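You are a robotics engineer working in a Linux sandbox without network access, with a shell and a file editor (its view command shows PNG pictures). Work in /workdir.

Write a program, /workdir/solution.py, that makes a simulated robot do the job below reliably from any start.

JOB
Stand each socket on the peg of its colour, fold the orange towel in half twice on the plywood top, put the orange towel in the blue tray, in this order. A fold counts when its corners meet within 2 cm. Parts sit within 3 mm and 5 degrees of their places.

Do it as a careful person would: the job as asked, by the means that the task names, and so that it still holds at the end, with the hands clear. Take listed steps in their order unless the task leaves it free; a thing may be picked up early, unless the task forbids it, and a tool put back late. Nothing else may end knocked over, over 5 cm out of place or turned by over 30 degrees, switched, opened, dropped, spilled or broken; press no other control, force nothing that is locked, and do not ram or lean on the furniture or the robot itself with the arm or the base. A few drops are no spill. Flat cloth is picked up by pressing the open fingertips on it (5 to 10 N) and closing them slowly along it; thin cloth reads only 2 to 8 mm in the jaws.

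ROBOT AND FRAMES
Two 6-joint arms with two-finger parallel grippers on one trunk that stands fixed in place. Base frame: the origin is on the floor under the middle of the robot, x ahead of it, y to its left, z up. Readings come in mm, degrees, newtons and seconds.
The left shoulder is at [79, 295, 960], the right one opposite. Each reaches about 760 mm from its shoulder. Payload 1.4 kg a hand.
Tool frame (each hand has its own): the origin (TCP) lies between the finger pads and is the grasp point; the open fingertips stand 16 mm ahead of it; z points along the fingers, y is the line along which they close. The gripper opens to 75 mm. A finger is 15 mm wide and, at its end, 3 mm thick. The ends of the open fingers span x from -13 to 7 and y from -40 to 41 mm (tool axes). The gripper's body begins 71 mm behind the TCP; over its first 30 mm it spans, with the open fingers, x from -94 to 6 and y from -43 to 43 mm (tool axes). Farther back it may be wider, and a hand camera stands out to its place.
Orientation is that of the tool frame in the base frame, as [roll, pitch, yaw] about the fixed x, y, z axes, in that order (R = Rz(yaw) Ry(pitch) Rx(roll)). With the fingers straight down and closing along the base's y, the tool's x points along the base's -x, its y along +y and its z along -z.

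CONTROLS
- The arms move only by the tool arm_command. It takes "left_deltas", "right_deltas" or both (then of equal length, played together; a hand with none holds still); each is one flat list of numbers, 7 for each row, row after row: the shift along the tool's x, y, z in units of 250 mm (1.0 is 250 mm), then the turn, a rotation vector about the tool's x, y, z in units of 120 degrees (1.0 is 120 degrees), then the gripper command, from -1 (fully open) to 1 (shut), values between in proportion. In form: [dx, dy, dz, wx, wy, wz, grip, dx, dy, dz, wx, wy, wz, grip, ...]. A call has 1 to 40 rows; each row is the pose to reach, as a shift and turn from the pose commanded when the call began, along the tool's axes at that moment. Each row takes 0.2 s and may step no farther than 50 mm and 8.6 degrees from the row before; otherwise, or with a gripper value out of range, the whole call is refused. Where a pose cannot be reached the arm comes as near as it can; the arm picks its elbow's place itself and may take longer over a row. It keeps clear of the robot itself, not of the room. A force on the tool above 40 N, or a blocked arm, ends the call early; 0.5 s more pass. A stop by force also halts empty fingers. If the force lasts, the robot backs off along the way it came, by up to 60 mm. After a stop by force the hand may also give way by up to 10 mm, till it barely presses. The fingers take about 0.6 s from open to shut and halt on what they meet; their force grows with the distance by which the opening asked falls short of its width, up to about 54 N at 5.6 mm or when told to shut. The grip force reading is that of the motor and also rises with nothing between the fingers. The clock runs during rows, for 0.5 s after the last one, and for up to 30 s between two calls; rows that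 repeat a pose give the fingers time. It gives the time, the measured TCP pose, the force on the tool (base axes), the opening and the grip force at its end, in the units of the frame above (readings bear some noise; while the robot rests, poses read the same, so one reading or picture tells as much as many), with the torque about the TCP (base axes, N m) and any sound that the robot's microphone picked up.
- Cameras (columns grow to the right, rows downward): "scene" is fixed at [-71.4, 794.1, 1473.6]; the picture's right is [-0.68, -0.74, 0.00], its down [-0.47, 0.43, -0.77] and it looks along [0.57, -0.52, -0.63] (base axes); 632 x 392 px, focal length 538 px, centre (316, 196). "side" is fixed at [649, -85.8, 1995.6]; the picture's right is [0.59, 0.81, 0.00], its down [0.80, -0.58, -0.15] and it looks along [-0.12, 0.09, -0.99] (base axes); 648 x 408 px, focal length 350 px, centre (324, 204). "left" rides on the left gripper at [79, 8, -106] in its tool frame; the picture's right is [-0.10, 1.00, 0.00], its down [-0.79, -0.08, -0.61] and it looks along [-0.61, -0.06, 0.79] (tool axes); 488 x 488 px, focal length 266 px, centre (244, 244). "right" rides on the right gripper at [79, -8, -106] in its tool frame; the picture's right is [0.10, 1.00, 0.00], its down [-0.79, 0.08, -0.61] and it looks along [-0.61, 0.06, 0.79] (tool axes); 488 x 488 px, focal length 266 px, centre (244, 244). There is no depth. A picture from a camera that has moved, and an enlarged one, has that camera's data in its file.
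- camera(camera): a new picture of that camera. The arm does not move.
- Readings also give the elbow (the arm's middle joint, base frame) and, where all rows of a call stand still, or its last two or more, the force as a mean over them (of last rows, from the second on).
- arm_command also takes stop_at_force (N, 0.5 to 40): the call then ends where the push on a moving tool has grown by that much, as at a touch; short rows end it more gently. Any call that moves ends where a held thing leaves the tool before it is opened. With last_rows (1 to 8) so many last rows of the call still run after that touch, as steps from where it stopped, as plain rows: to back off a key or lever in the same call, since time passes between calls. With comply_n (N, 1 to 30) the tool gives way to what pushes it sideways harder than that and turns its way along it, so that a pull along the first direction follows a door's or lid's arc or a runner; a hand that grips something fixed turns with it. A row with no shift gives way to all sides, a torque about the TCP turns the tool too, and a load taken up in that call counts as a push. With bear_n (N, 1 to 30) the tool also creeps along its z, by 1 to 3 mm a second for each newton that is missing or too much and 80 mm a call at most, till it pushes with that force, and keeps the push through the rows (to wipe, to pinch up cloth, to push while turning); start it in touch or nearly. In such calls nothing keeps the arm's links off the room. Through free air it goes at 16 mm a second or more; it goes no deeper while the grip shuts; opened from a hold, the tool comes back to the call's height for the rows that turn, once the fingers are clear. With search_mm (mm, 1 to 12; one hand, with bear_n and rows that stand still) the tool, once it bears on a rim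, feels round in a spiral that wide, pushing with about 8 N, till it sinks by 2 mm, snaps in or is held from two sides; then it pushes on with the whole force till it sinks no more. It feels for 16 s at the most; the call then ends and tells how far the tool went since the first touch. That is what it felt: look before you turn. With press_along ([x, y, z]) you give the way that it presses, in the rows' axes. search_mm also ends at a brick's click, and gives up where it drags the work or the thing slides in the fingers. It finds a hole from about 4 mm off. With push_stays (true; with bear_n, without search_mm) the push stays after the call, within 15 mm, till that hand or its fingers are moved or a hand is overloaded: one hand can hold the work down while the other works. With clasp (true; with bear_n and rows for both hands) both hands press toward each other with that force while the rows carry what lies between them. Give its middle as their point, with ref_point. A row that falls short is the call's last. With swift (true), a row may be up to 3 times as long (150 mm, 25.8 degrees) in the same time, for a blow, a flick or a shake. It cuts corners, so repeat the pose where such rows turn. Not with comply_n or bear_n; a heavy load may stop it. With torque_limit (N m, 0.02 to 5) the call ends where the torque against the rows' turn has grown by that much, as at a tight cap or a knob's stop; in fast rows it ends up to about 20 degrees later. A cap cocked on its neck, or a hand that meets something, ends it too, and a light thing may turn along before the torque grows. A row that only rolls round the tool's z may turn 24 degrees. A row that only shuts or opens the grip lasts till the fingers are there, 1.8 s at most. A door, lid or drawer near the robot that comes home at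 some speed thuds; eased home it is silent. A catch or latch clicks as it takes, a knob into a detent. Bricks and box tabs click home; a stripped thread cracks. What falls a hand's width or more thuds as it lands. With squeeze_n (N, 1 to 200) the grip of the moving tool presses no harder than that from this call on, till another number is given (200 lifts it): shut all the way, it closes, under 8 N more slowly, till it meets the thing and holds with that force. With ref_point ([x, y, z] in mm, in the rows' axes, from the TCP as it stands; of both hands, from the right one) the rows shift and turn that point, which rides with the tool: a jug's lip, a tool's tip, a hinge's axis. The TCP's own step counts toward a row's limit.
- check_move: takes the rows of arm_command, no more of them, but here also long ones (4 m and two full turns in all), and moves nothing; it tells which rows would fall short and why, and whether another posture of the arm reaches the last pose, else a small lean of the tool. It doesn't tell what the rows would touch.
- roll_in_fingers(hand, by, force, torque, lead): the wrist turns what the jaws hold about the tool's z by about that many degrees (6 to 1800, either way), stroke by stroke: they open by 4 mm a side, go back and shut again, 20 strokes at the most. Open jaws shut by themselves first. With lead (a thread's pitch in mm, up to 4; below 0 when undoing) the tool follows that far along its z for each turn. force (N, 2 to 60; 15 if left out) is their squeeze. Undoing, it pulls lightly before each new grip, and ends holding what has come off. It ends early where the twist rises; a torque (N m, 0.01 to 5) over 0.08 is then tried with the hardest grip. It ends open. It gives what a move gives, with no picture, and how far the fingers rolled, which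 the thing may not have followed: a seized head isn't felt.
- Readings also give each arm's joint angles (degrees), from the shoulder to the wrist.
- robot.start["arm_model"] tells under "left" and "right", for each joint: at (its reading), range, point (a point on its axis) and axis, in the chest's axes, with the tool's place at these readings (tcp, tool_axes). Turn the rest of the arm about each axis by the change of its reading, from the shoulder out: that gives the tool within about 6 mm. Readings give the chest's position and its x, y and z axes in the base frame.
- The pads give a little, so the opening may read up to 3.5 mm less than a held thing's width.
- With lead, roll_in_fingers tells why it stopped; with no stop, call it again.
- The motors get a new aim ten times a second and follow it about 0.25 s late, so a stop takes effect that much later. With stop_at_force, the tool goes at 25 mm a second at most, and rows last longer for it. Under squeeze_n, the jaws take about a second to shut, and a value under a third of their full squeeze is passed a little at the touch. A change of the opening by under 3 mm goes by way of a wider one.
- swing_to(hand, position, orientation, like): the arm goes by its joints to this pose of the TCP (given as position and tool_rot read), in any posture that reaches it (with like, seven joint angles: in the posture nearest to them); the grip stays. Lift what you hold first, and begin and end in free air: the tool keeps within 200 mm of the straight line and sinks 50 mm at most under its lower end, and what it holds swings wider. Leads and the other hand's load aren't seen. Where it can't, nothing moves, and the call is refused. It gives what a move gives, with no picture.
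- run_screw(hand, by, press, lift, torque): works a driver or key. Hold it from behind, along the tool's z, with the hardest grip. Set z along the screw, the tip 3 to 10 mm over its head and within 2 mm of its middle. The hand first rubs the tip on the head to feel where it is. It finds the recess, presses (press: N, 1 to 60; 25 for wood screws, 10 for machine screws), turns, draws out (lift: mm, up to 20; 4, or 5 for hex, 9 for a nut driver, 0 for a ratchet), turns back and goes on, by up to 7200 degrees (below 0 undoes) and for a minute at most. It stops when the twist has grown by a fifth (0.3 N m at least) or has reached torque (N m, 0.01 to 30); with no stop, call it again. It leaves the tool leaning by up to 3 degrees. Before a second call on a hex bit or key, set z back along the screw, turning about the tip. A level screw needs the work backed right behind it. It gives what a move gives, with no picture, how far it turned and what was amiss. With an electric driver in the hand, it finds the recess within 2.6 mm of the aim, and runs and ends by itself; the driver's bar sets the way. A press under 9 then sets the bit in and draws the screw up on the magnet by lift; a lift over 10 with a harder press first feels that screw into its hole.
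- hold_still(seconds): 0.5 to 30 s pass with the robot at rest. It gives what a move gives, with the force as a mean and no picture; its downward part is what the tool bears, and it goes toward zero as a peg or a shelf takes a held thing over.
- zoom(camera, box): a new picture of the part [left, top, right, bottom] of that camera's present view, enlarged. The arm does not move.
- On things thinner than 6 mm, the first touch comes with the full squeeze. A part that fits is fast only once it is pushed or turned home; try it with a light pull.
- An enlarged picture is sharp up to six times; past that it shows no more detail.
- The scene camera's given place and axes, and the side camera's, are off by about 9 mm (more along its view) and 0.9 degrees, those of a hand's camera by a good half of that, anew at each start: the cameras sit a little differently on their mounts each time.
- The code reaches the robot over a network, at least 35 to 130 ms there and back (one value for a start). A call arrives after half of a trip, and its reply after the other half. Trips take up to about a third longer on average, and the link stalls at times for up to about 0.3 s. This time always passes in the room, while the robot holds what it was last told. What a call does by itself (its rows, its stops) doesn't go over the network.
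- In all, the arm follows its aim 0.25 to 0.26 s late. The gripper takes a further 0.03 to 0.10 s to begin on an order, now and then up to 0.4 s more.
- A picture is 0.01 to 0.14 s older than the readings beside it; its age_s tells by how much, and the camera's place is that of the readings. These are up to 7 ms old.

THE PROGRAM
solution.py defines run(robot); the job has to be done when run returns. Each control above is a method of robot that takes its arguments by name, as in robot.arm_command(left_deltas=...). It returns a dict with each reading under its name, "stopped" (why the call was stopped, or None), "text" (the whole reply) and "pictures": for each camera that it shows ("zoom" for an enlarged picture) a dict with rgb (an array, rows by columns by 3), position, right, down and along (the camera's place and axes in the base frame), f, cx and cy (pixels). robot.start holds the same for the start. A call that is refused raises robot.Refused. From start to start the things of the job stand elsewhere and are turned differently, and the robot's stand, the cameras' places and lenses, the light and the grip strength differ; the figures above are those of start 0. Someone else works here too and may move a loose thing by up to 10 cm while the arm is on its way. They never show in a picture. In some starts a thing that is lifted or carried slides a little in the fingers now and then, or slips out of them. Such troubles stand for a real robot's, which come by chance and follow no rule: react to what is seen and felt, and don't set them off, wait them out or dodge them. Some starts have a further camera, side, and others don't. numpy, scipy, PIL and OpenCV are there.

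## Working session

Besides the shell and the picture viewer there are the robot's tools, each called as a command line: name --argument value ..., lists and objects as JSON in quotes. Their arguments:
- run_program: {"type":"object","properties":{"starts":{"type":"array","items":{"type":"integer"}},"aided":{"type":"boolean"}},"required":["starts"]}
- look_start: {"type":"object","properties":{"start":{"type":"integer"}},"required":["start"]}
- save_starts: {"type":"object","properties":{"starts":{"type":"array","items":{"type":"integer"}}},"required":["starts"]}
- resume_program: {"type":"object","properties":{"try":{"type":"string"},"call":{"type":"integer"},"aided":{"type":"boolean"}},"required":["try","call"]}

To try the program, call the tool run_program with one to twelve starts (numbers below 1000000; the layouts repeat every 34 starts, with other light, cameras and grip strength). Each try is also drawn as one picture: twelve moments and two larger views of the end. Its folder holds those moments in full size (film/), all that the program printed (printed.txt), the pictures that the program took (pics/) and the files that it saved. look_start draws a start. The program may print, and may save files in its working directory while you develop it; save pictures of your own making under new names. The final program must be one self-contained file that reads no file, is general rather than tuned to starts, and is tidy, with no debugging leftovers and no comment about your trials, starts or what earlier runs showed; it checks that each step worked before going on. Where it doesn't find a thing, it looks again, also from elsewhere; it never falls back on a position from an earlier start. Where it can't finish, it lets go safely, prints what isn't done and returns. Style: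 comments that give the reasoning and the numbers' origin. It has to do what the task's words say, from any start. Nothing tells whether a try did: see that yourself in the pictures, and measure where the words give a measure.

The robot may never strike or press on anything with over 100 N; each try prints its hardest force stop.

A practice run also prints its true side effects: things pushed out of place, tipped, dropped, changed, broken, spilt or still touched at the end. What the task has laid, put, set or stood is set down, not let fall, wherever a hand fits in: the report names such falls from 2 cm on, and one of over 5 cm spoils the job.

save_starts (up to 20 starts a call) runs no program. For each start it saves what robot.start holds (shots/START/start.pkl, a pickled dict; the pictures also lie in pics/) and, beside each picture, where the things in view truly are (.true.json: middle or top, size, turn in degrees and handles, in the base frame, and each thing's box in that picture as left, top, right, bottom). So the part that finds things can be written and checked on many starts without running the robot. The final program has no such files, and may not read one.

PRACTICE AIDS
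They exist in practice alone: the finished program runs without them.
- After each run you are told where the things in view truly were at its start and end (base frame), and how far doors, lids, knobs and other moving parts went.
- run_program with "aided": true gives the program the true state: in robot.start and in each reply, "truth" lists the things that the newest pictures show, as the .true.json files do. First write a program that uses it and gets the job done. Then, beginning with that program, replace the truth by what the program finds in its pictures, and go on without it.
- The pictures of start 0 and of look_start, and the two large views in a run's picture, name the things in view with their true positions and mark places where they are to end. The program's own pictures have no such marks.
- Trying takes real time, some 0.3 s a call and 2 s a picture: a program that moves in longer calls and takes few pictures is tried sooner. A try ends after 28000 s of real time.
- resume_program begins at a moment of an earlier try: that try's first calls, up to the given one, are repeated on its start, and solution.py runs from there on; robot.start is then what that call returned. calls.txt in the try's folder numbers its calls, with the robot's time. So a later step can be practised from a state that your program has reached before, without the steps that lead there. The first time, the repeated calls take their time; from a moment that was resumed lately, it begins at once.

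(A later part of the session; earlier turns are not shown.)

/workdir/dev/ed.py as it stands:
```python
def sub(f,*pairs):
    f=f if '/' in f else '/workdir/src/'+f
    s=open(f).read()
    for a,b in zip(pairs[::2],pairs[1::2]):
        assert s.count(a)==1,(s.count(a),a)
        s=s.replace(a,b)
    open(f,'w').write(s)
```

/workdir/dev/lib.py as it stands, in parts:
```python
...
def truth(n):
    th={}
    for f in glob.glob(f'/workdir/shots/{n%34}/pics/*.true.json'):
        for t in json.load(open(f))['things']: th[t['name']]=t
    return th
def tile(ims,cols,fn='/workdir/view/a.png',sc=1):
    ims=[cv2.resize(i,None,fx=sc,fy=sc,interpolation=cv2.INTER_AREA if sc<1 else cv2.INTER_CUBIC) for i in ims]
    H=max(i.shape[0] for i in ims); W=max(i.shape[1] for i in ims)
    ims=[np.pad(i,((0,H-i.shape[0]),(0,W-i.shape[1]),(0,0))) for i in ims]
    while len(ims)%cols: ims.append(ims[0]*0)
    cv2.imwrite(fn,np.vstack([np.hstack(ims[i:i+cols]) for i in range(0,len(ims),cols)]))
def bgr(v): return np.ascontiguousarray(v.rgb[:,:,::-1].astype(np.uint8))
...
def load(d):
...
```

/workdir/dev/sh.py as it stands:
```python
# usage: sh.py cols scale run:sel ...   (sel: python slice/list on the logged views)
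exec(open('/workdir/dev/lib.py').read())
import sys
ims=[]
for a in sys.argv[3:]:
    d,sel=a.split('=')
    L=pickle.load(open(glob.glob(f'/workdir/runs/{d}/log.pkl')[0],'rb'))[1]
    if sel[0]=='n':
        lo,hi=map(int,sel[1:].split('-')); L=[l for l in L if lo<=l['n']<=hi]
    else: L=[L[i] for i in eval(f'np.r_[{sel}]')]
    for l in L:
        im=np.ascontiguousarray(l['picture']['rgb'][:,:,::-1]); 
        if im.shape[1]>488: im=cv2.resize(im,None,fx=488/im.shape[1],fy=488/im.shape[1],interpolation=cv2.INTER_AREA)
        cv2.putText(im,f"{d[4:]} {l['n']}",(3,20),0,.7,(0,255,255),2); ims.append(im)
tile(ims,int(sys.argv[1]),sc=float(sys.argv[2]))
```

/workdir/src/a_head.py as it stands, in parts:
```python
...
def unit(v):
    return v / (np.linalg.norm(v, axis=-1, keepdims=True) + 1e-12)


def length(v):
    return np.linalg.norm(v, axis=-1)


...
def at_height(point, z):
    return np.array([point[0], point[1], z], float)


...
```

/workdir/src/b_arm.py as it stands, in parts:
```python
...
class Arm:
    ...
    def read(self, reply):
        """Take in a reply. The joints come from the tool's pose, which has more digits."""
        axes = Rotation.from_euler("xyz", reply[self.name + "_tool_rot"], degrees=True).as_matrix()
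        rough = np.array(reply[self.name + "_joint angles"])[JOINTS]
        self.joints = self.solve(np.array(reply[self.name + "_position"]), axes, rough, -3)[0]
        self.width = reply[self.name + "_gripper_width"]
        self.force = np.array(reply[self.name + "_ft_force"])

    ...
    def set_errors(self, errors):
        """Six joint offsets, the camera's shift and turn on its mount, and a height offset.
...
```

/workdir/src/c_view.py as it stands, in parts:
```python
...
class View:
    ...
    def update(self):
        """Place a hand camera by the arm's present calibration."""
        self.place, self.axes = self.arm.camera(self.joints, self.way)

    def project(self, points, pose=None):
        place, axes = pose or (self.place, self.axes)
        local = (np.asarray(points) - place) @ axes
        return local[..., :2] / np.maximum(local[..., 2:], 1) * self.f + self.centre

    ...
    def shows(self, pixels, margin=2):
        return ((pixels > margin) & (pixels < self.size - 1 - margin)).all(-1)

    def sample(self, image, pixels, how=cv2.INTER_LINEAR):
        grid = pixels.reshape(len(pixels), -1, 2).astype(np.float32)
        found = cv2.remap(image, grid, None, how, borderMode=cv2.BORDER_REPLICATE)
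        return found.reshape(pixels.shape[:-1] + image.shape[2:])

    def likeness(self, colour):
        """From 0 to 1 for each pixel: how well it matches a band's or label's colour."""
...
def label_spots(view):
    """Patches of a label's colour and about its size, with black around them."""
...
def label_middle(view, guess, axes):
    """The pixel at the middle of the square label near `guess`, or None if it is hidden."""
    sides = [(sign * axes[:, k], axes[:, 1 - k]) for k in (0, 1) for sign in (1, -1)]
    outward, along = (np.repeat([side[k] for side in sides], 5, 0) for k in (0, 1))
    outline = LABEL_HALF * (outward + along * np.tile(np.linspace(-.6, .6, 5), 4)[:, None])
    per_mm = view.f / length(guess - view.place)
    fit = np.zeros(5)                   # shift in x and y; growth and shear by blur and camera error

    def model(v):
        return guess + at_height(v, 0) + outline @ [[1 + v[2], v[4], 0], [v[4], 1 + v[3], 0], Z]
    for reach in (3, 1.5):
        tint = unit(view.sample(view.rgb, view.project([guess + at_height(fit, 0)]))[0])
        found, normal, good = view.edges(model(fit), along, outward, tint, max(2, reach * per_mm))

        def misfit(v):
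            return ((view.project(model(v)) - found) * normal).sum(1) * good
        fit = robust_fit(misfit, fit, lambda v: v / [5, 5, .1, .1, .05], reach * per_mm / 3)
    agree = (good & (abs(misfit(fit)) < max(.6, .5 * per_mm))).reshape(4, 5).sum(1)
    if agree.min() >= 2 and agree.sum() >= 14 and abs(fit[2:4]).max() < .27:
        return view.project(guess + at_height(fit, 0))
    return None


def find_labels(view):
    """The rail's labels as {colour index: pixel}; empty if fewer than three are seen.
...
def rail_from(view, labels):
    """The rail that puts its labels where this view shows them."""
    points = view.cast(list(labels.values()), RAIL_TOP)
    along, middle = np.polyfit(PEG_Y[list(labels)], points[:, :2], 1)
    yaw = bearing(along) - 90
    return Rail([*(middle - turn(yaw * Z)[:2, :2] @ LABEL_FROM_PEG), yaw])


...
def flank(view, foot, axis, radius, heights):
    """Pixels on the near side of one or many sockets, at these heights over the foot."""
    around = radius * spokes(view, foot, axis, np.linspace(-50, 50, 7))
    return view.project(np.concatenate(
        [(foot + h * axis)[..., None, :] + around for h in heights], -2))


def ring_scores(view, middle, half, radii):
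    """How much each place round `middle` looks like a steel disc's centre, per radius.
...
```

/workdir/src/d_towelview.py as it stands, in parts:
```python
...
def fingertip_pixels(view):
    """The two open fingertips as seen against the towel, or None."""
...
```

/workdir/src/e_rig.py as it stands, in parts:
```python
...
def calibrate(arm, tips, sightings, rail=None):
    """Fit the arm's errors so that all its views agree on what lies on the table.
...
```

```bash
cd /workdir && ls runs/012_start34 && cat runs/012_start34/out.txt | cut -c1-220 | head -70; echo; cat runs/012_start64/out.txt | cut -c1-200
```

```text
calls.pkl
calls.txt
film
film.png
log.pkl
out.txt
pics
printed.txt
solution.py
0 {'brush': 50, 'open2': 50, 'out2': 5, 'tilt2': 0, 'n2': 7, 'open3': 60, 'high': 55}
23 rail [7, 7, 6, 7, 7, 7, 6] [-1.3  0.1 -0.2] [-0.   0.1  0.1  0.2  0.6  3.1 -1.2 -2.7  3.2  0.3 -0.1  0.1  1.1] 0.51
27 survey 1 {2: (2, 0.8), 1: (1, 0.8), 3: (1, 0.6), 0: (1, 1.0), 5: (0, 0.8)}
34 orange held 20.6 [-5.3 -0.4  0.2] 0.98
37   hover [ 0.4 -0.1 -1. ] [ 0.4 -0.1] 0.91 2 [-0.4 -1.7 20.1]
41   down [-1.3  0.3  1. ] [-0.8 -0.3  0.7]
44   seat [-1.2  1.6 -0.1] 0.76 [ -1.    0.2 747. ]
50 purple held 20.4 [-3.  -1.7  0.3] 1.0
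55   hover [ 1.2 -0.5 -0. ] [0.  0.3] 0.7 3 [ 1.1 -0.  27.2]
57   down [ 0.1 -1.   0.9] [0.3 0.2 0.8]
60   seat [-0.2 -0.4  0.4] 0.74 [  1.   -0.6 747. ]
66 yellow held 21.8 [-3.4 -1.1 -0.3] 0.98
70   hover [ 1.3 -0.4 -0.1] [0.6 0.4] 0.94 3 [-0.4 -1.7 22.1]
74   down [-0.4  0.4 -0.4] [-0.9  1.2  2.3]
77   seat [-0.8  2.3 -0.3] 0.8 [ -1.   0. 747.]
84 green held 23.2 [-1.5  0.6  1.3] 1.0
87   hover [1.1 0.  0.1] [ 0.7 -0.1] 0.92 3 [-2.5 -0.5 18.8]
89   down [-0.3  0.  -0.6] [-1.  -0.5  2.1]
92   seat [-0.2 -0.7 -0.1] 0.8 [  0.  -1. 747.]
98 survey 2 {5: (1, 0.9), 4: (1, 0.5)}
105 blue held 26.4 [-0.6  1.6 -0.8] 1.0
109   hover [ 0.2  0.  -1.3] [ 0.7 -0.4] 0.92 3 [-1.2 -0.5 23.6]
113   down [ 0.5 -0.2 -0.1] [-0.4 -0.2  1.9]
116   seat [ 0.2 -0.3  0.1] 0.8 [  1.   -0.6 747. ]
122 red held 30.0 [-2.1  1.2 -0. ] 1.0
126   hover [ 0.7  0.1 -0.3] [ 0.3 -0.6] 0.97 3 [-1.9  0.7 20.8]
128   down [-0.2 -0.4 -0.2] [-3.9  1.3 -0.3]
131   seat [-0.6 -0.3  0.3] 0.97 [  0.   -0.8 747. ]
145 survey 6 {}
165 cal [3, 4, 3, 2, 1, 1, 1] [ 0.  -0.   0.   1.3 -0.3 -3.9 -0.1  1.5  3.3  0.  -0.2 -0.1 -1.4] 0.66
169 towel [368. 315. 362. 314.] 115234
175   touch [-3.4  0.3  2.2] -0.33 [-0.9  0.1  6.4]
176   pinch left 2.6 [-1.4  0.9  2.1]
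182   touch [-3.8  0.1 -0.8] 0.26 [1.8 0.3 9. ]
183   pinch right 2.4 [ 2.2  1.2 -1. ]
187   far left 2.6 [-15.2  -4.7   0. ]
188   far right 2.4 [-17.9  -1.8   0. ]
190   far left 2.6 [-0.   0.5  0. ]
191   far right 2.4 [ 0.6 -0.1  0. ]
192   laid [1.  0.5 8.8] [ 0.6 -0.   8.6]
193 laid [[477, 149, 743], [480, -213, 745], [512, -216, 736], [508, 156, 736]] 760.0
202 GAP fold1 [ 2 -6 10] [-8  3 17] [508 156 736] 0.51 753.0
204 towel [382. 158. 372. 156.] 60282
206   corner [-5.5  3.5  0. ]
211   touch [-0.9  0.7 -0.9] -0.1 [-1.5  0.   7.2]
212   pinch right 5.0 [-1.9  1.6 -0.7]
215   w 5.0
216 lifted [[512, 75, 746], [487, -206, 903], [495, -234, 870], [511, 79, 736]] 903.0
218   far right 5.0 [5.  3.7 0. ]
220   far right 5.0 [3.9 1.4 0. ]
221   laid [-2.9  2.1 14. ]
222 laid [[513, 75, 743], [499, 33, 781], [506, 16, 743], [511, 80, 736]] 783.0
228 GAP fold2 [ 2 -5  6] [8 3 6] [11 -4 16] [511  80 736] 0.26 754.0
235 tray [ -9.2   2.6 -15. ] [260.  265.9] -0.4
237 towel [182. 164. 184. 170.] 31898
242   touch [ 0.9 -1.7 -0.8] 1.66 [-0.9 -2.2  8. ]
243   pinch right 3.4 [-1.7  2.   0.3]
249 GAP rim [3 1 9] [10  1  7] [18 -4 34] [ 669 -271  736] 0.22 836.0
250   w 3.4
255 towel [186. 164. 174. 181.] 32044
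256 GAP end [ 2 -2  5] [10 -1  2] [ 18 -19  12] [ 686 -368  740] 0.26 765.0

10 {'brush': 50, 'open2': 60, 'out2': 5, 'tilt2': 2, 'n2': 7, 'open3': 60, 'high': 75}
Traceback (most recent call last):
  File "solution.py", line 1297, in run
    rail=calibrate_on_rail(rig,rig.left,towel)
  File "solution.py", line 859, in calibrate_on_rail
    tips, rail, sightings = see_fingertips(rig, arm, towel), find_rail(rig, arm), []
                                                             ~~~~~~~~~^^^^^^^^^^
  File "solution.py", line 854, in find_rail
    raise Trouble("the peg rail is nowhere to be seen")
<run_path>.Trouble: the peg rail is nowhere to be seen
```

```bash
cd /workdir && cat runs/012_start43/out.txt | cut -c1-220 | head -60; python3 dev/sh.py 4 0.8 012_start64=0:16
```

```text
4 {'brush': 50, 'open2': 50, 'out2': 5, 'tilt2': 2, 'n2': 7, 'open3': 60, 'high': 75}
22 rail [7, 7, 6, 7, 7, 7, 0] [-1.   1.4  0.3] [-0.   0.1  0.1  0.3  1.4 -2.4 -6.   1.5 -2.   0.1 -0.   0.1  1.2] 0.7
26 survey 1 {2: (0, 0.8), 4: (1, 0.7), 5: (0, 0.5), 3: (2, 1.0), 0: (0, 1.0), 1: (0, 1.0), 6: (1, 0.4)}
32 orange held 20.4 [-2.7 -0.   0.2] 1.0
  [33 row 10 (left hand): the held thing left the tool]
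49 survey 6 {2: (0, 0.8), 4: (2, 0.7), 5: (1, 0.8), 3: (1, 1.0), 1: (0, 1.0), 6: (0, 0.7)}
55 purple held 20.8 [-2.9 -0.3 -0.8] 0.74
  [56 row 8 (left hand): the held thing left the tool]
62 survey 1 {2: (0, 0.8), 4: (1, 0.7), 5: (1, 0.6), 3: (0, 1.0), 1: (1, 1.0)}
69 purple held 20.6 [-4.5  0.7 -0.4] 0.7
73   hover [ 1.1  0.1 -2.6] [-0.1 -0.2] 0.83 3 [-2.8 -1.6 23. ]
76   down [-1.   0.2 -0.8] [0.4 0.1 0.4]
79   seat [-0.2  0.3  0.8] 0.92 [  1.    0.4 747. ]
93 yellow held 21.3 [-1.8  0.6 -0.6] 0.94
96   hover [ 1.  -0.1 -0.1] [1.4 0.7] 0.73 3 [ 0.   0.1 21.5]
97   down [-0.5 -0.3 -0.6] [0.1 0.2 2.2]
100   seat [-0.7 -0.7 -0.1] 1.0 [  0.   0. 747.]
106 green held 22.8 [-2.7 -0.3 -1.4] 1.0
  [107 row 9 (left hand): the held thing left the tool]
123 survey 6 {4: (2, 0.8), 5: (1, 0.7)}
130 blue held 25.6 [-3.7  0.2  0.3] 1.0
133   hover [ 0.2 -0.   0. ] [0.9 0.3] 0.83 3 [-2.4 -0.2 20.2]
135   down [-0.  -0.6 -0.5] [-0.9  0.4  1.5]
138   seat [ 0.2 -0.4  0.3] 0.98 [  1.   -0.6 747. ]
145 red held 29.8 [-2.3 -0.3  0.1] 1.0
148   hover [ 1.   0.  -0.4] [0.6 0. ] 0.95 3 [-1.8  0.5 20.6]
151   down [ 0.2 -0.1 -0.1] [0.8 0.3 1.2]
154   seat [-0.2 -0.9  0.3] 1.0 [  0.   -0.8 747. ]
168 survey 6 {}
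187 cal [3, 2, 2, 3, 3, 2, 1] [-0.   0.1  0.1  1.4 -0.6 -2.5 -2.5  1.7  3.2  0.2 -0.   0.1 -1.8] 0.67
191 towel [366. 314. 368. 315.] 115826
197   touch [-1.  -0.8  1.1] -0.23 [0.  0.4 7.2]
198   pinch left 2.2 [ 2.4 -0.5  1.2]
203   touch [-2.9  1.8 -1.3] 0.44 [-0.6 -1.   8.2]
204   pinch right 2.5 [-0.8  2.6 -1.2]
208   far left 2.2 [-13.7   0.1   0. ]
209   far right 2.5 [-18.9  -0.2   0. ]
211   far left 2.2 [-0.6  0.8  0. ]
212   far right 2.5 [0.4 0.7 0. ]
213   laid [-0.8  0.2  7.7] [-0.5  0.3  8.6]
214 laid [[431, 260, 744], [422, -110, 747], [461, -114, 736], [463, 259, 736]] 761.0
223 GAP fold1 [-4  1 13] [-6  1 15] [463 259 736] 0.5 751.0
225 towel [376. 160. 384. 160.] 59672
227   corner [-4.7  4.8  0. ]
231   touch [-1.6 -0.6 -2.4] 1.77 [-1.2  0.2  7.6]
232   pinch right 4.5 [-3.1  1.1 -1.5]
235   w 4.3
236 lifted [[462, 183, 749], [444, -108, 907], [445, -126, 871], [465, 182, 736]] 907.0
238   far right 4.3 [22.4 24.5  0. ]
240   far right 4.3 [-10.  -11.6   0. ]
241   laid [-0.7 -1.  16.3]
242 laid [[466, 182, 742], [457, 128, 788], [463, 128, 751], [465, 181, 736]] 788.0
248 GAP fold2 [2 1 2] [20 20  1] [20 15  8] [465 184 736] 0.29 755.0
254 tray [ -3.4   3.8 -15. ] [259.4 268.3] 0.57
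256 towel [208. 170. 192. 151.] 34054
263   touch [-3.6 -1.  -2.1] 2.12 [ 1.9  0.2 10.2]
264   pinch right 11.2 [-3.7  6.2 -0.9]
270 GAP rim [1 4 4] [12 20  2] [26 13 24] [ 492 -171  744] 0.21 845.0
271   w 3.1
276 towel [172. 161. 191. 174.] 33296Traceback (most recent call last):
  File "/workdir/dev/sh.py", line 10, in <module>
    else: L=[L[i] for i in eval(f'np.r_[{sel}]')]
             ~^^^
IndexError: list index out of range
```

View /workdir/view/a.png

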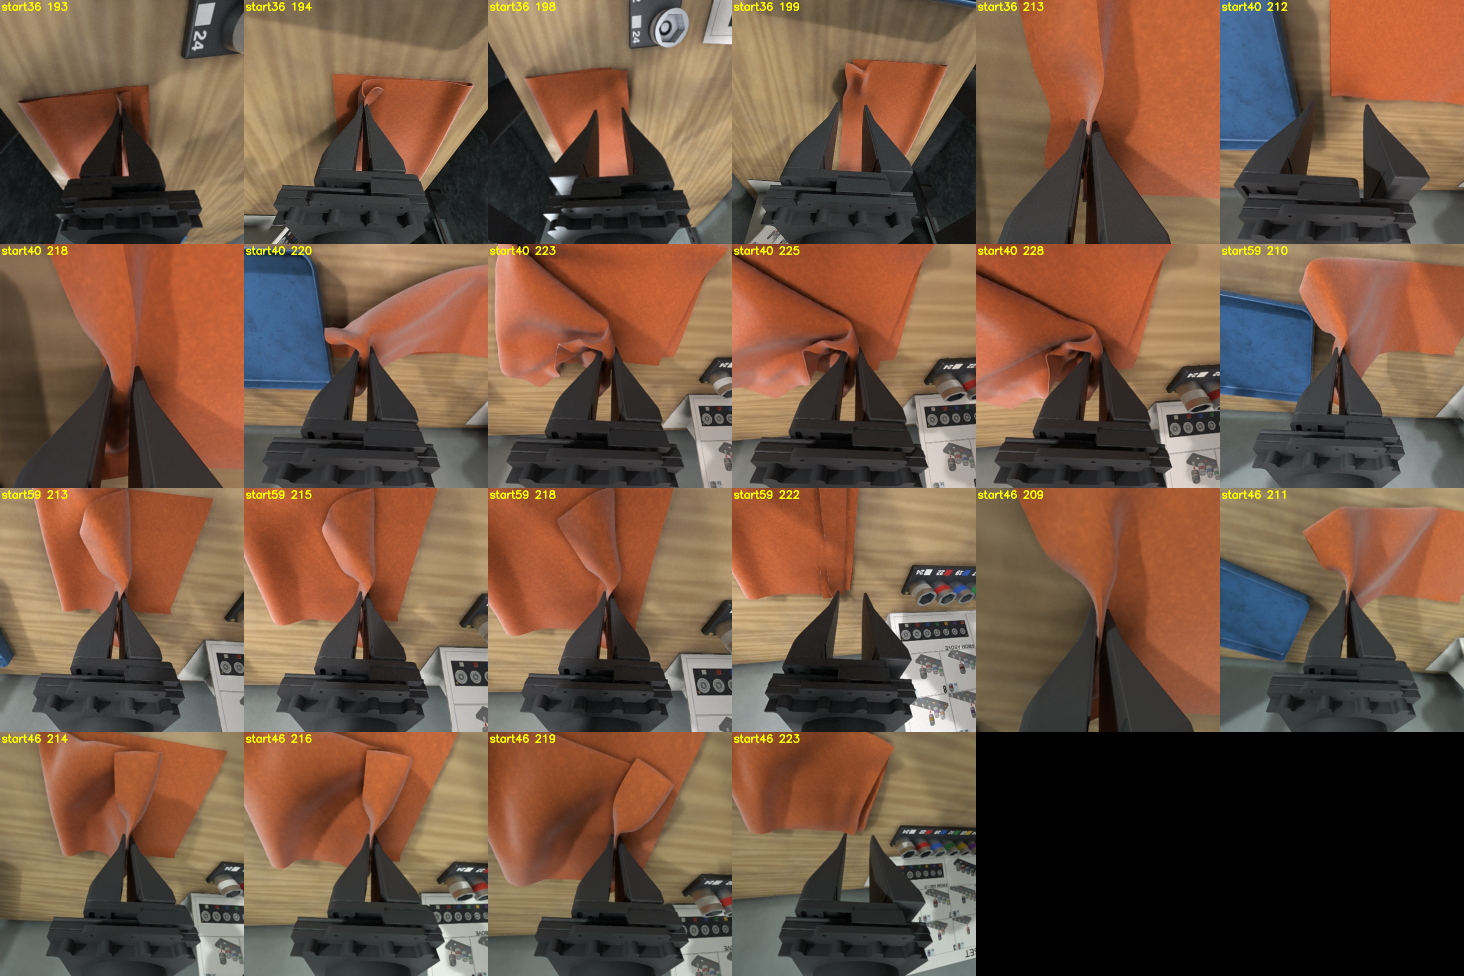

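```bash
cd /workdir && python3 dev/sh.py 5 0.62 012_start64=n0-100
```

```text
(no output)
```

View /workdir/view/a.png

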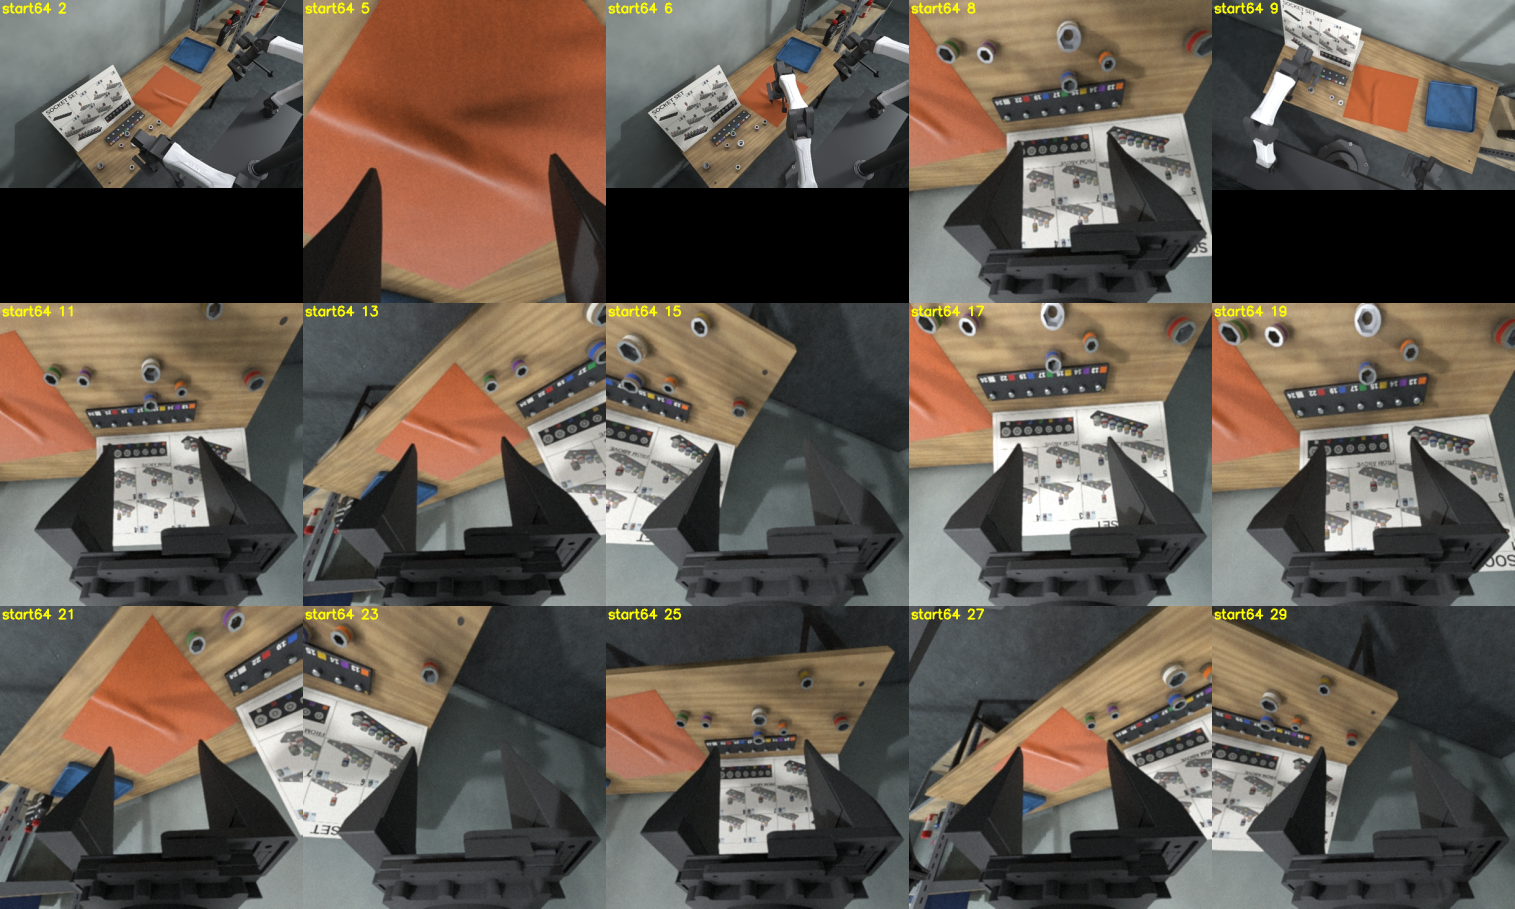

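```bash
cd /workdir && cat > dev/c7.py <<'E'
exec(open('/workdir/dev/lib.py').read())
start,arms,V=load('012_start64')
ims=[]
for v in V:
    sp=label_spots(v); L=find_labels(v)
    print(v.n,[(k,p[:2].astype(int).tolist()) for k,p in sp],list(L))
    if v.n in(8,19):
        im=bgr(v)[60:220,100:400].copy(); ims.append(im)
tile(ims,1,sc=3)
E
python3 dev/c7.py
```

```text
2 [(1, [559, 347]), (3, [559, 273]), (4, [559, 234])] [0, 1, 2, 4, 5, 6]
5 [] []
6 [(1, [559, 347]), (3, [559, 273]), (4, [559, 234])] [0, 1, 2, 4, 5, 6]
8 [(0, [536, 352]), (0, [599, 387]), (1, [599, 352]), (1, [737, 287]), (2, [598, 314]), (3, [599, 275]), (3, [737, 231]), (4, [558, 285]), (4, [597, 237]), (4, [753, 447]), (4, [736, 201]), (5, [535, 496]), (5, [597, 195])] [0, 1, 2, 6]
9 [(3, [573, 286]), (4, [572, 250])] []
11 [(0, [545, 357]), (0, [611, 391]), (1, [610, 355]), (2, [610, 317]), (3, [613, 274]), (3, [759, 231]), (4, [570, 287]), (4, [609, 237]), (4, [758, 200]), (5, [543, 506]), (5, [608, 195])] []
13 [(3, [602, 259]), (3, [751, 226]), (4, [569, 268]), (4, [603, 220]), (4, [753, 197]), (5, [604, 179])] []
15 [(0, [535, 371]), (0, [599, 402]), (1, [597, 366]), (1, [740, 290]), (2, [595, 330]), (3, [735, 236]), (4, [557, 302]), (4, [591, 255]), (5, [533, 518])] []
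17 [(0, [536, 357]), (0, [602, 391]), (1, [601, 356]), (1, [738, 290]), (2, [600, 319]), (3, [600, 280]), (3, [735, 234]), (4, [559, 290]), (4, [598, 241]), (4, [734, 205]), (5, [536, 501]), (5, [597, 200])] [0, 1, 2, 6]
19 [(0, [550, 355]), (0, [618, 393]), (1, [617, 357]), (1, [762, 290]), (2, [617, 318]), (3, [616, 279]), (3, [761, 232]), (4, [573, 287]), (4, [615, 238]), (4, [779, 459]), (4, [761, 199]), (5, [551, 504]), (5, [615, 195])] [0, 1, 2]
21 [(4, [597, 223]), (4, [737, 204]), (5, [598, 182])] []
23 [(0, [527, 374]), (0, [591, 402]), (1, [589, 367]), (1, [722, 290]), (2, [587, 332])] []
25 [(0, [560, 357]), (0, [625, 391]), (1, [625, 354]), (1, [789, 284]), (2, [417, 394]), (2, [623, 314]), (4, [586, 284]), (4, [622, 233]), (4, [787, 194]), (5, [556, 509]), (5, [621, 190])] []
27 [(0, [553, 334]), (1, [613, 333]), (1, [776, 275]), (2, [614, 297]), (3, [616, 254]), (3, [779, 218]), (4, [583, 266]), (4, [618, 217]), (4, [781, 187]), (5, [619, 174])] []
29 [(0, [550, 368]), (0, [615, 402]), (1, [612, 365]), (1, [768, 291]), (2, [409, 409]), (2, [609, 327]), (3, [763, 235]), (4, [573, 297]), (4, [604, 249]), (4, [761, 205]), (5, [601, 207])] []
```

View /workdir/view/a.png

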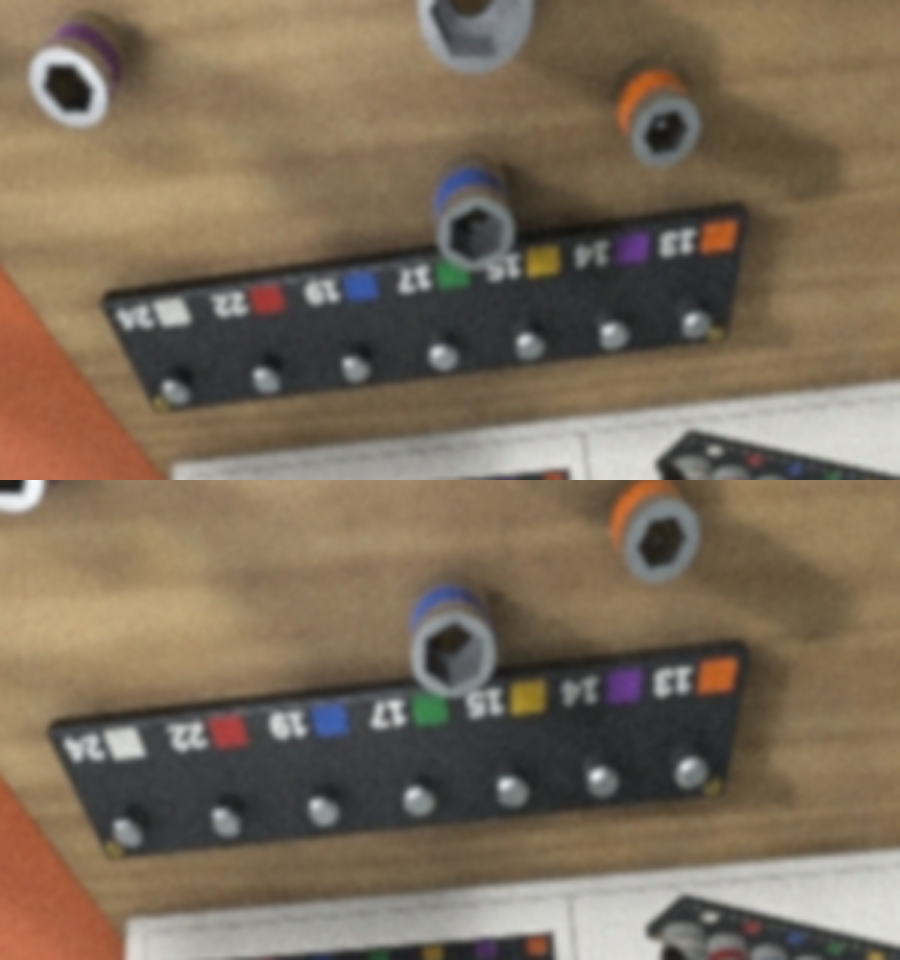

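```bash
cd /workdir && cat > dev/c8.py <<'E'
exec(open('/workdir/dev/lib.py').read())
from multiprocessing import Pool
def note(*a): pass
def one(d):
    d=d.split('/')[-1]
    try: start,arms,V=load(d)
    except Exception as e: return ''
    arm=arms['left']; arm.set_errors(np.zeros(13))
    V=[v for v in V if v.arm is arm and v.n<=29 and not v.l['errors'].any()]
    for v in V: v.update()
    z=[v for v in V if v.f>400]
    if not z: return ''
    tips=z[0],fingertip_pixels(z[0])
    S=[(v,{('label',k):p for k,p in find_labels(v).items()}) for v in V if v.f<400]
    G=[s for s in S if s[1]]
    if len(G)<3: return ''
    rail=rail_from(G[0][0],{k[1]:p for k,p in G[0][1].items()})
    rail,_,m=calibrate(arm,tips,G,rail)
    T=truth(int(d.split('start')[1]))['plywood top']['top']
    return f"{d} {[len(s[1]) for s in S]} {rail.pose-[T[0]-26,T[1]+342,0]} {m:.2f}"
with Pool(6) as p:
    for r in p.map(one,sorted(glob.glob('/workdir/runs/01[02]_*')+glob.glob('/workdir/runs/009_*'))):
        if r: print(r)
E
nproc; time python3 dev/c8.py
python3 - <<'E'
exec(open('/workdir/dev/ed.py').read())
sub('c_view.py','''        tint = unit(view.sample(view.rgb, view.project([guess + at_height(fit, 0)]))[0])
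''','''        colour = view.sample(view.rgb, view.project([guess + at_height(fit, 0)]))[0]
        # Without its grey part, a colour does not blur into the white numeral beside it.
        tint = unit(colour - colour.mean() * (np.ptp(colour) > .3 * colour.max()))
''')
E
python3 dev/c8.py
```

```text
2
010_start11 [5, 6, 6, 6, 6, 7, 7, 5] [-0.9   1.67 -0.3 ] 0.47
010_start13 [4, 4, 5, 7, 6, 6, 7, 7, 6, 7, 5] [-4.43  9.31 -0.61] 0.67
010_start17 [5, 7, 7, 7, 7, 7, 7, 5] [-1.23  0.67  0.16] 0.37
010_start6 [6, 6, 7, 6, 6, 7, 5, 3] [-1.92 -3.82 -0.73] 0.70
010_start9 [7, 7, 7, 7, 6, 7, 7, 4] [-0.7   1.67  0.61] 0.60
012_start34 [5, 7, 7, 6, 7, 7, 7, 6] [-1.3   0.03 -0.19] 0.55
012_start36 [7, 7, 7, 6, 7, 7, 7, 3] [-0.76  1.25 -0.2 ] 0.65
012_start39 [7, 7, 7, 6, 6, 7, 7, 6] [ 0.97 -3.   -0.2 ] 0.42
012_start40 [6, 6, 6, 6, 6, 7, 6, 3] [-2.46 -3.01 -1.15] 0.81
012_start43 [6, 7, 7, 6, 7, 7, 7, 0] [-0.9   1.33  0.39] 0.69
012_start45 [7, 7, 7, 6, 6, 7, 7, 6] [ 0.09 -0.69 -0.24] 0.58
012_start46 [7, 7, 7, 6, 6, 7, 6, 3] [ 1.65 -5.76 -0.08] 0.83
012_start47 [5, 4, 5, 7, 7, 6, 6, 7] [-3.83 10.   -0.18] 0.53
012_start53 [6, 5, 4, 6, 6, 6, 7, 6, 3] [-1.76 -0.4   0.47] 0.45
012_start59 [7, 7, 7, 6, 7, 6, 7, 5] [-1.16 -2.78 -0.54] 0.76
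012_start64 [4, 0, 0, 0, 4, 3, 0, 0, 0, 0, 0] [ 6.76 10.94  1.88] 0.80
012_start65 [4, 5, 5, 5, 6, 6, 6, 6, 7, 6] [-5.54  8.3  -0.48] 0.64
010_start11 [7, 7, 7, 6, 6, 7, 7, 7] [-0.59  1.94 -0.11] 0.25
010_start13 [7, 7, 7, 7, 7, 6, 7, 7, 6, 7, 6] [-4.34  9.74 -0.49] 0.29
010_start17 [7, 7, 7, 7, 7, 7, 7, 7] [-1.23  0.96  0.29] 0.23
010_start6 [7, 7, 7, 6, 6, 6, 4, 6] [-1.21 -2.94 -0.34] 0.27
010_start9 [7, 7, 7, 7, 6, 7, 7, 7] [-0.78  2.04  0.83] 0.27
012_start34 [7, 7, 7, 6, 7, 7, 7, 7] [-1.15  0.41  0.01] 0.28
012_start36 [7, 7, 7, 6, 7, 7, 7, 7] [-0.47  1.97  0.22] 0.37
012_start39 [7, 7, 7, 6, 6, 7, 4, 6] [ 1.09 -2.88 -0.19] 0.34
012_start40 [6, 6, 6, 6, 6, 7, 6, 6] [-1.34 -2.7  -0.49] 0.26
012_start43 [7, 7, 7, 6, 7, 7, 7, 6] [-0.54  1.98  0.73] 0.29
012_start45 [7, 7, 7, 6, 6, 7, 7, 7] [ 0.16 -0.43 -0.08] 0.23
012_start46 [7, 7, 7, 6, 6, 6, 6, 6] [ 1.93 -5.19  0.25] 0.35
012_start47 [7, 7, 5, 7, 7, 6, 6, 7] [-3.8  10.07 -0.14] 0.30
012_start53 [6, 7, 7, 6, 6, 6, 7, 7, 5] [-1.46 -0.09  0.68] 0.18
012_start59 [7, 7, 7, 6, 7, 6, 7, 7] [-1.02 -2.19 -0.24] 0.20
012_start64 [7, 6, 3, 3, 7, 6, 0, 3, 0, 0, 4] [-3.48 11.58  0.26] 0.64
012_start65 [7, 7, 7, 7, 6, 7, 6, 6, 7, 6] [-5.45  8.67 -0.38] 0.39
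real	0m11.487s
user	0m17.284s
sys	0m4.547s
```

```bash
cd /workdir && cat dev/s1.py; cat > dev/s2.py <<'E'
exec(open('/workdir/dev/lib.py').read())
ims=[]
for d,lo,hi in(('012_start34',133,145),('012_start43',156,168),('012_start34',24,27),('012_start43',23,26),('012_start43',37,41)):
    start,arms,V=load(d)
    for v in V:
        if lo<=v.n<=hi:
            t=v.l['truth']['white banded socket']; foot=np.array(t['centre'])-19*Z
            u=v.project(foot+25*Z)
            if not v.shows(u,5): continue
            im=cv2.getRectSubPix(bgr(v),(90,90),tuple(u)); 
            radii = np.array([10.5, 11.5, 13, 14.6, 16])
            cells,sc=ring_scores(v,foot+38*Z,(4,4),radii)
            band,steel=(flank(v,foot,Z,16.7,h) for h in((22,25),(10,)))
            like=v.likeness('white')
            print(d,v.n,foot,sc.reshape(5,-1).max(1),v.sample(like,band).mean(),v.sample(like,steel).mean(),np.median(v.sample(v.hsv,band),0),np.median(v.sample(v.hsv,steel),0))
            ims.append(im)
tile(ims,5,sc=3)
E
python3 dev/s2.py
```

```text
exec(open('/workdir/dev/lib.py').read())
import time
np.set_printoptions(precision=1,floatmode='fixed',sign=' ')
for d in sorted(glob.glob('runs/010*')):
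    d=d[5:]; start,arms,VV=load(d); arm=arms['left']; A=[v for v in VV if v.arm is arm]; V=A[:9]
    arm.set_errors(np.zeros(13)); [v.update() for v in V]; tips=V[0],fingertip_pixels(V[0])
    S=[(v,{('label',k):p for k,p in find_labels(v).items()}) for v in V[1:]]; S=[s for s in S if s[1]]
    rail,_,m=calibrate(arm,tips,S,rail_from(S[0][0],find_labels(S[0][0]))); [v.update() for v in A]
    byn={v.n:v for v in A}; print(d)
    for line in open(f'runs/{d}/printed.txt'):
        w=line.split()
        if len(w)<2: continue
        if w[1] in COLOURS: k=COLOURS.index(w[1])
        if w[1]=='hover': hv=byn[int(w[0])-1]
        if w[1]=='held': pv=byn[int(w[0])]; h=np.array(line.split('[')[1].split(']')[0].split(),float)
        if w[1]=='down':
            v=byn[int(w[0])+1]; out=[]
            for x in (pv,hv,v):
                p,R=arm.true_pose(x.joints,x.way); f,a,g=fit_socket(x,k,p+R@h,Z,[3,1,3,2,2,.01]); out.append((f-p-R@h)[[0,2]])
                if x is pv: zz=f[2]-TABLE
            p0=v.place; loc=v.axes.T@(f-v.place); n=anchor(v,rail)
            print(' ',k,'z %.1f'%zz,*out,n,v.place+v.axes@loc-rail.pegs[k],round(g,2),end=' ')
        if w[1]=='true':
            v=byn[int(w[0])]; n=anchor(v,rail); f,a,g=fit_socket(v,k,rail.pegs[k],Z,[3,3,.5,2,2,.01]); print(n,f-rail.pegs[k],round(g,2),' '.join(w[2:]))
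012_start34 133 [436. 412. 735.] [0.16 0.23 0.33 0.45 1.  ] 0.15958093 0.0 [32.93  0.29  0.49] [31.85  0.48  0.31]
012_start34 135 [436. 412. 735.] [0.22 0.37 0.41 0.45 1.  ] 0.011105293 0.0 [31.65  0.33  0.47] [31.89  0.49  0.33]
012_start34 137 [436. 412. 735.] [0.16 0.27 0.29 0.36 0.94] 0.052710436 0.0 [32.06  0.3   0.51] [31.28  0.48  0.35]
012_start34 143 [436. 412. 735.] [0.26 0.35 0.49 0.52 0.95] 0.9277714 0.5600036 [21.92  0.15  0.71] [23.83  0.2   0.59]
012_start43 156 [350. 581. 735.] [0.22 0.26 0.36 0.33 0.58] 1.0 0.6032419 [140.86   0.03   0.75] [37.95  0.22  0.37]
012_start43 158 [350. 581. 735.] [0.16 0.27 0.27 0.34 0.99] 1.0 0.48054633 [99.38  0.03  0.72] [37.15  0.24  0.37]
012_start43 160 [350. 581. 735.] [0.02 0.01 0.   0.01 0.01] 0.0 0.007730284 [170.99   0.09   0.09] [59.86  0.09  0.09]
012_start43 162 [350. 581. 735.] [0.36 0.37 0.36 0.38 0.59] 0.20711912 0.39610234 [41.07  0.22  0.27] [44.1   0.17  0.33]
012_start43 166 [350. 581. 735.] [0.48 0.47 0.54 0.52 0.93] 0.86206377 0.4375086 [65.28  0.04  0.61] [38.51  0.25  0.37]
012_start34 25 [436. 412. 735.] [0.2  0.29 0.33 0.47 1.  ] 0.30469817 0.0 [32.4   0.28  0.44] [32.52  0.48  0.3 ]
012_start34 27 [436. 412. 735.] [0.28 0.41 0.39 0.51 1.  ] 2.2905859e-05 0.0 [31.61  0.33  0.5 ] [31.4   0.47  0.37]
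012_start43 24 [350. 581. 735.] [0.21 0.21 0.23 0.41 0.53] 1.0 0.5416767 [139.84   0.03   0.79] [39.01  0.21  0.37]
012_start43 26 [350. 581. 735.] [0.21 0.27 0.3  0.32 0.97] 1.0 0.39770967 [127.24   0.03   0.72] [39.04  0.21  0.35]
012_start43 37 [350. 581. 735.] [0.15 0.27 0.27 0.39 0.56] 1.0 0.22068034 [142.9    0.03   0.7 ] [39.24  0.22  0.32]
012_start43 39 [350. 581. 735.] [0.29 0.3  0.29 0.4  1.  ] 1.0 0.17906764 [132.42   0.03   0.67] [38.41  0.23  0.32]
012_start43 41 [350. 581. 735.] [0.01 0.01 0.01 0.02 0.02] 0.5171444 0.02030895 [160.84   0.04   0.38] [41.37  0.17  0.29]
```

View /workdir/view/a.png

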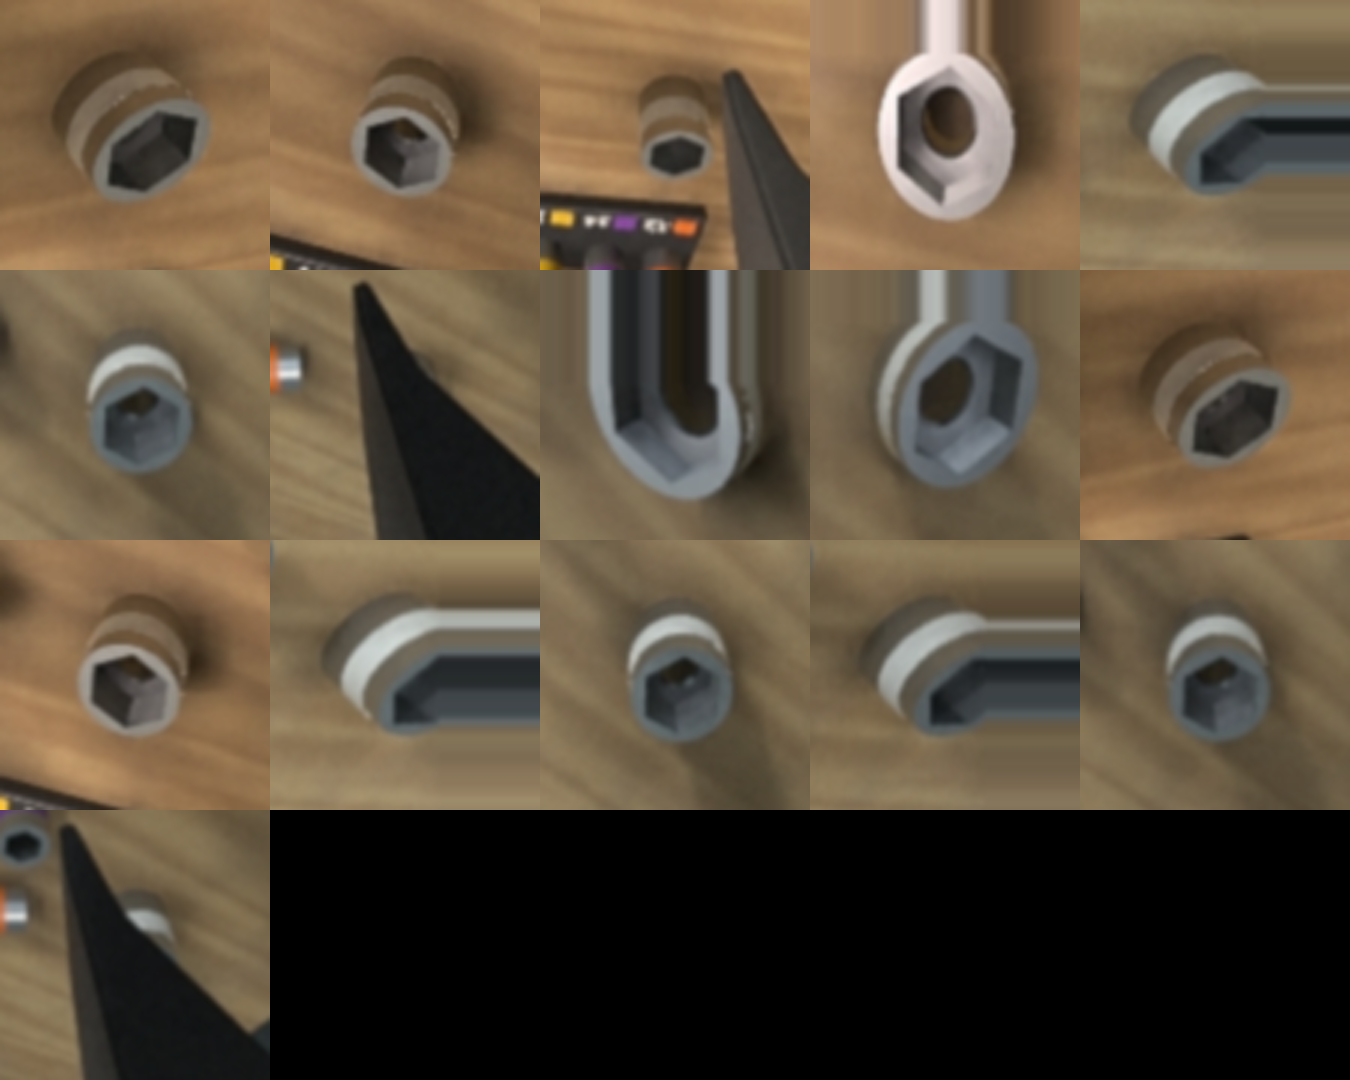

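```bash
cd /workdir && cat > dev/s3.py <<'E'
exec(open('/workdir/dev/lib.py').read())
ims=[]
start,arms,V=load('012_start43')
seen=set()
for v in V:
  for c in('orange','green','purple'):
    t=v.l['truth'][c+' banded socket']
    key=str({k:x for k,x in t.items() if k!='box'})
    if key not in seen: print(v.n,key); seen.add(key)
    p=np.array(t['centre'])
    if p[2]>750 or not v.arm: continue
    u=v.project(p)
    if not v.shows(u,15) or u[1]>300: continue
    s=int(70*v.f/length(p-v.place))
    im=cv2.resize(cv2.getRectSubPix(bgr(v),(s,s),tuple(u)),(200,200),interpolation=cv2.INTER_CUBIC); cv2.putText(im,str(v.n),(2,15),0,.5,(0,255,255)); ims.append(im)
tile(ims[:35],7)
E
python3 dev/s3.py; grep -n "^ *\(33\|56\|107\)\b" runs/012_start43/calls.txt | cut -c1-300; cat runs/012_start43/printed.txt | head
```

```text
2 {'name': 'orange banded socket', 'centre': [365.0, 467.0, 754.0], 'size': [22.0, 21.0, 38.0], 'yaw': 93.0, 'tilt': 0, 'foot_top_z': [735.0, 773.0]}
2 {'name': 'green banded socket', 'centre': [419.0, 459.0, 754.0], 'size': [24.0, 23.0, 38.0], 'yaw': 21.0, 'tilt': 0, 'foot_top_z': [735.0, 773.0]}
2 {'name': 'purple banded socket', 'centre': [314.0, 493.0, 754.0], 'size': [22.0, 21.0, 38.0], 'yaw': -8.0, 'tilt': 0, 'foot_top_z': [735.0, 773.0]}
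37 {'name': 'orange banded socket', 'centre': [376.0, 511.0, 745.0], 'size': [22.0, 21.0, 38.0], 'yaw': -148.0, 'tilt': 90, 'foot_top_z': [731.0, 760.0]}
60 {'name': 'purple banded socket', 'centre': [314.0, 496.0, 754.0], 'size': [22.0, 21.0, 38.0], 'yaw': 3.0, 'tilt': 0, 'foot_top_z': [735.0, 773.0]}
73 {'name': 'purple banded socket', 'centre': [502.0, 494.0, 789.0], 'size': [22.0, 21.0, 38.0], 'yaw': -11.0, 'tilt': 0, 'foot_top_z': [770.0, 808.0]}
79 {'name': 'purple banded socket', 'centre': [505.0, 495.0, 766.0], 'size': [22.0, 21.0, 38.0], 'yaw': -11.0, 'tilt': 0, 'foot_top_z': [747.0, 785.0]}
111 {'name': 'orange banded socket', 'centre': [375.0, 513.0, 745.0], 'size': [22.0, 21.0, 38.0], 'yaw': -144.0, 'tilt': 90, 'foot_top_z': [731.0, 760.0]}
111 {'name': 'green banded socket', 'centre': [409.0, 486.0, 747.0], 'size': [24.0, 23.0, 38.0], 'yaw': 25.0, 'tilt': 90, 'foot_top_z': [735.0, 758.0]}
33:33 36.1 s arm_command
56:56 63.6 s arm_command
107:107 115.5 s arm_command
```

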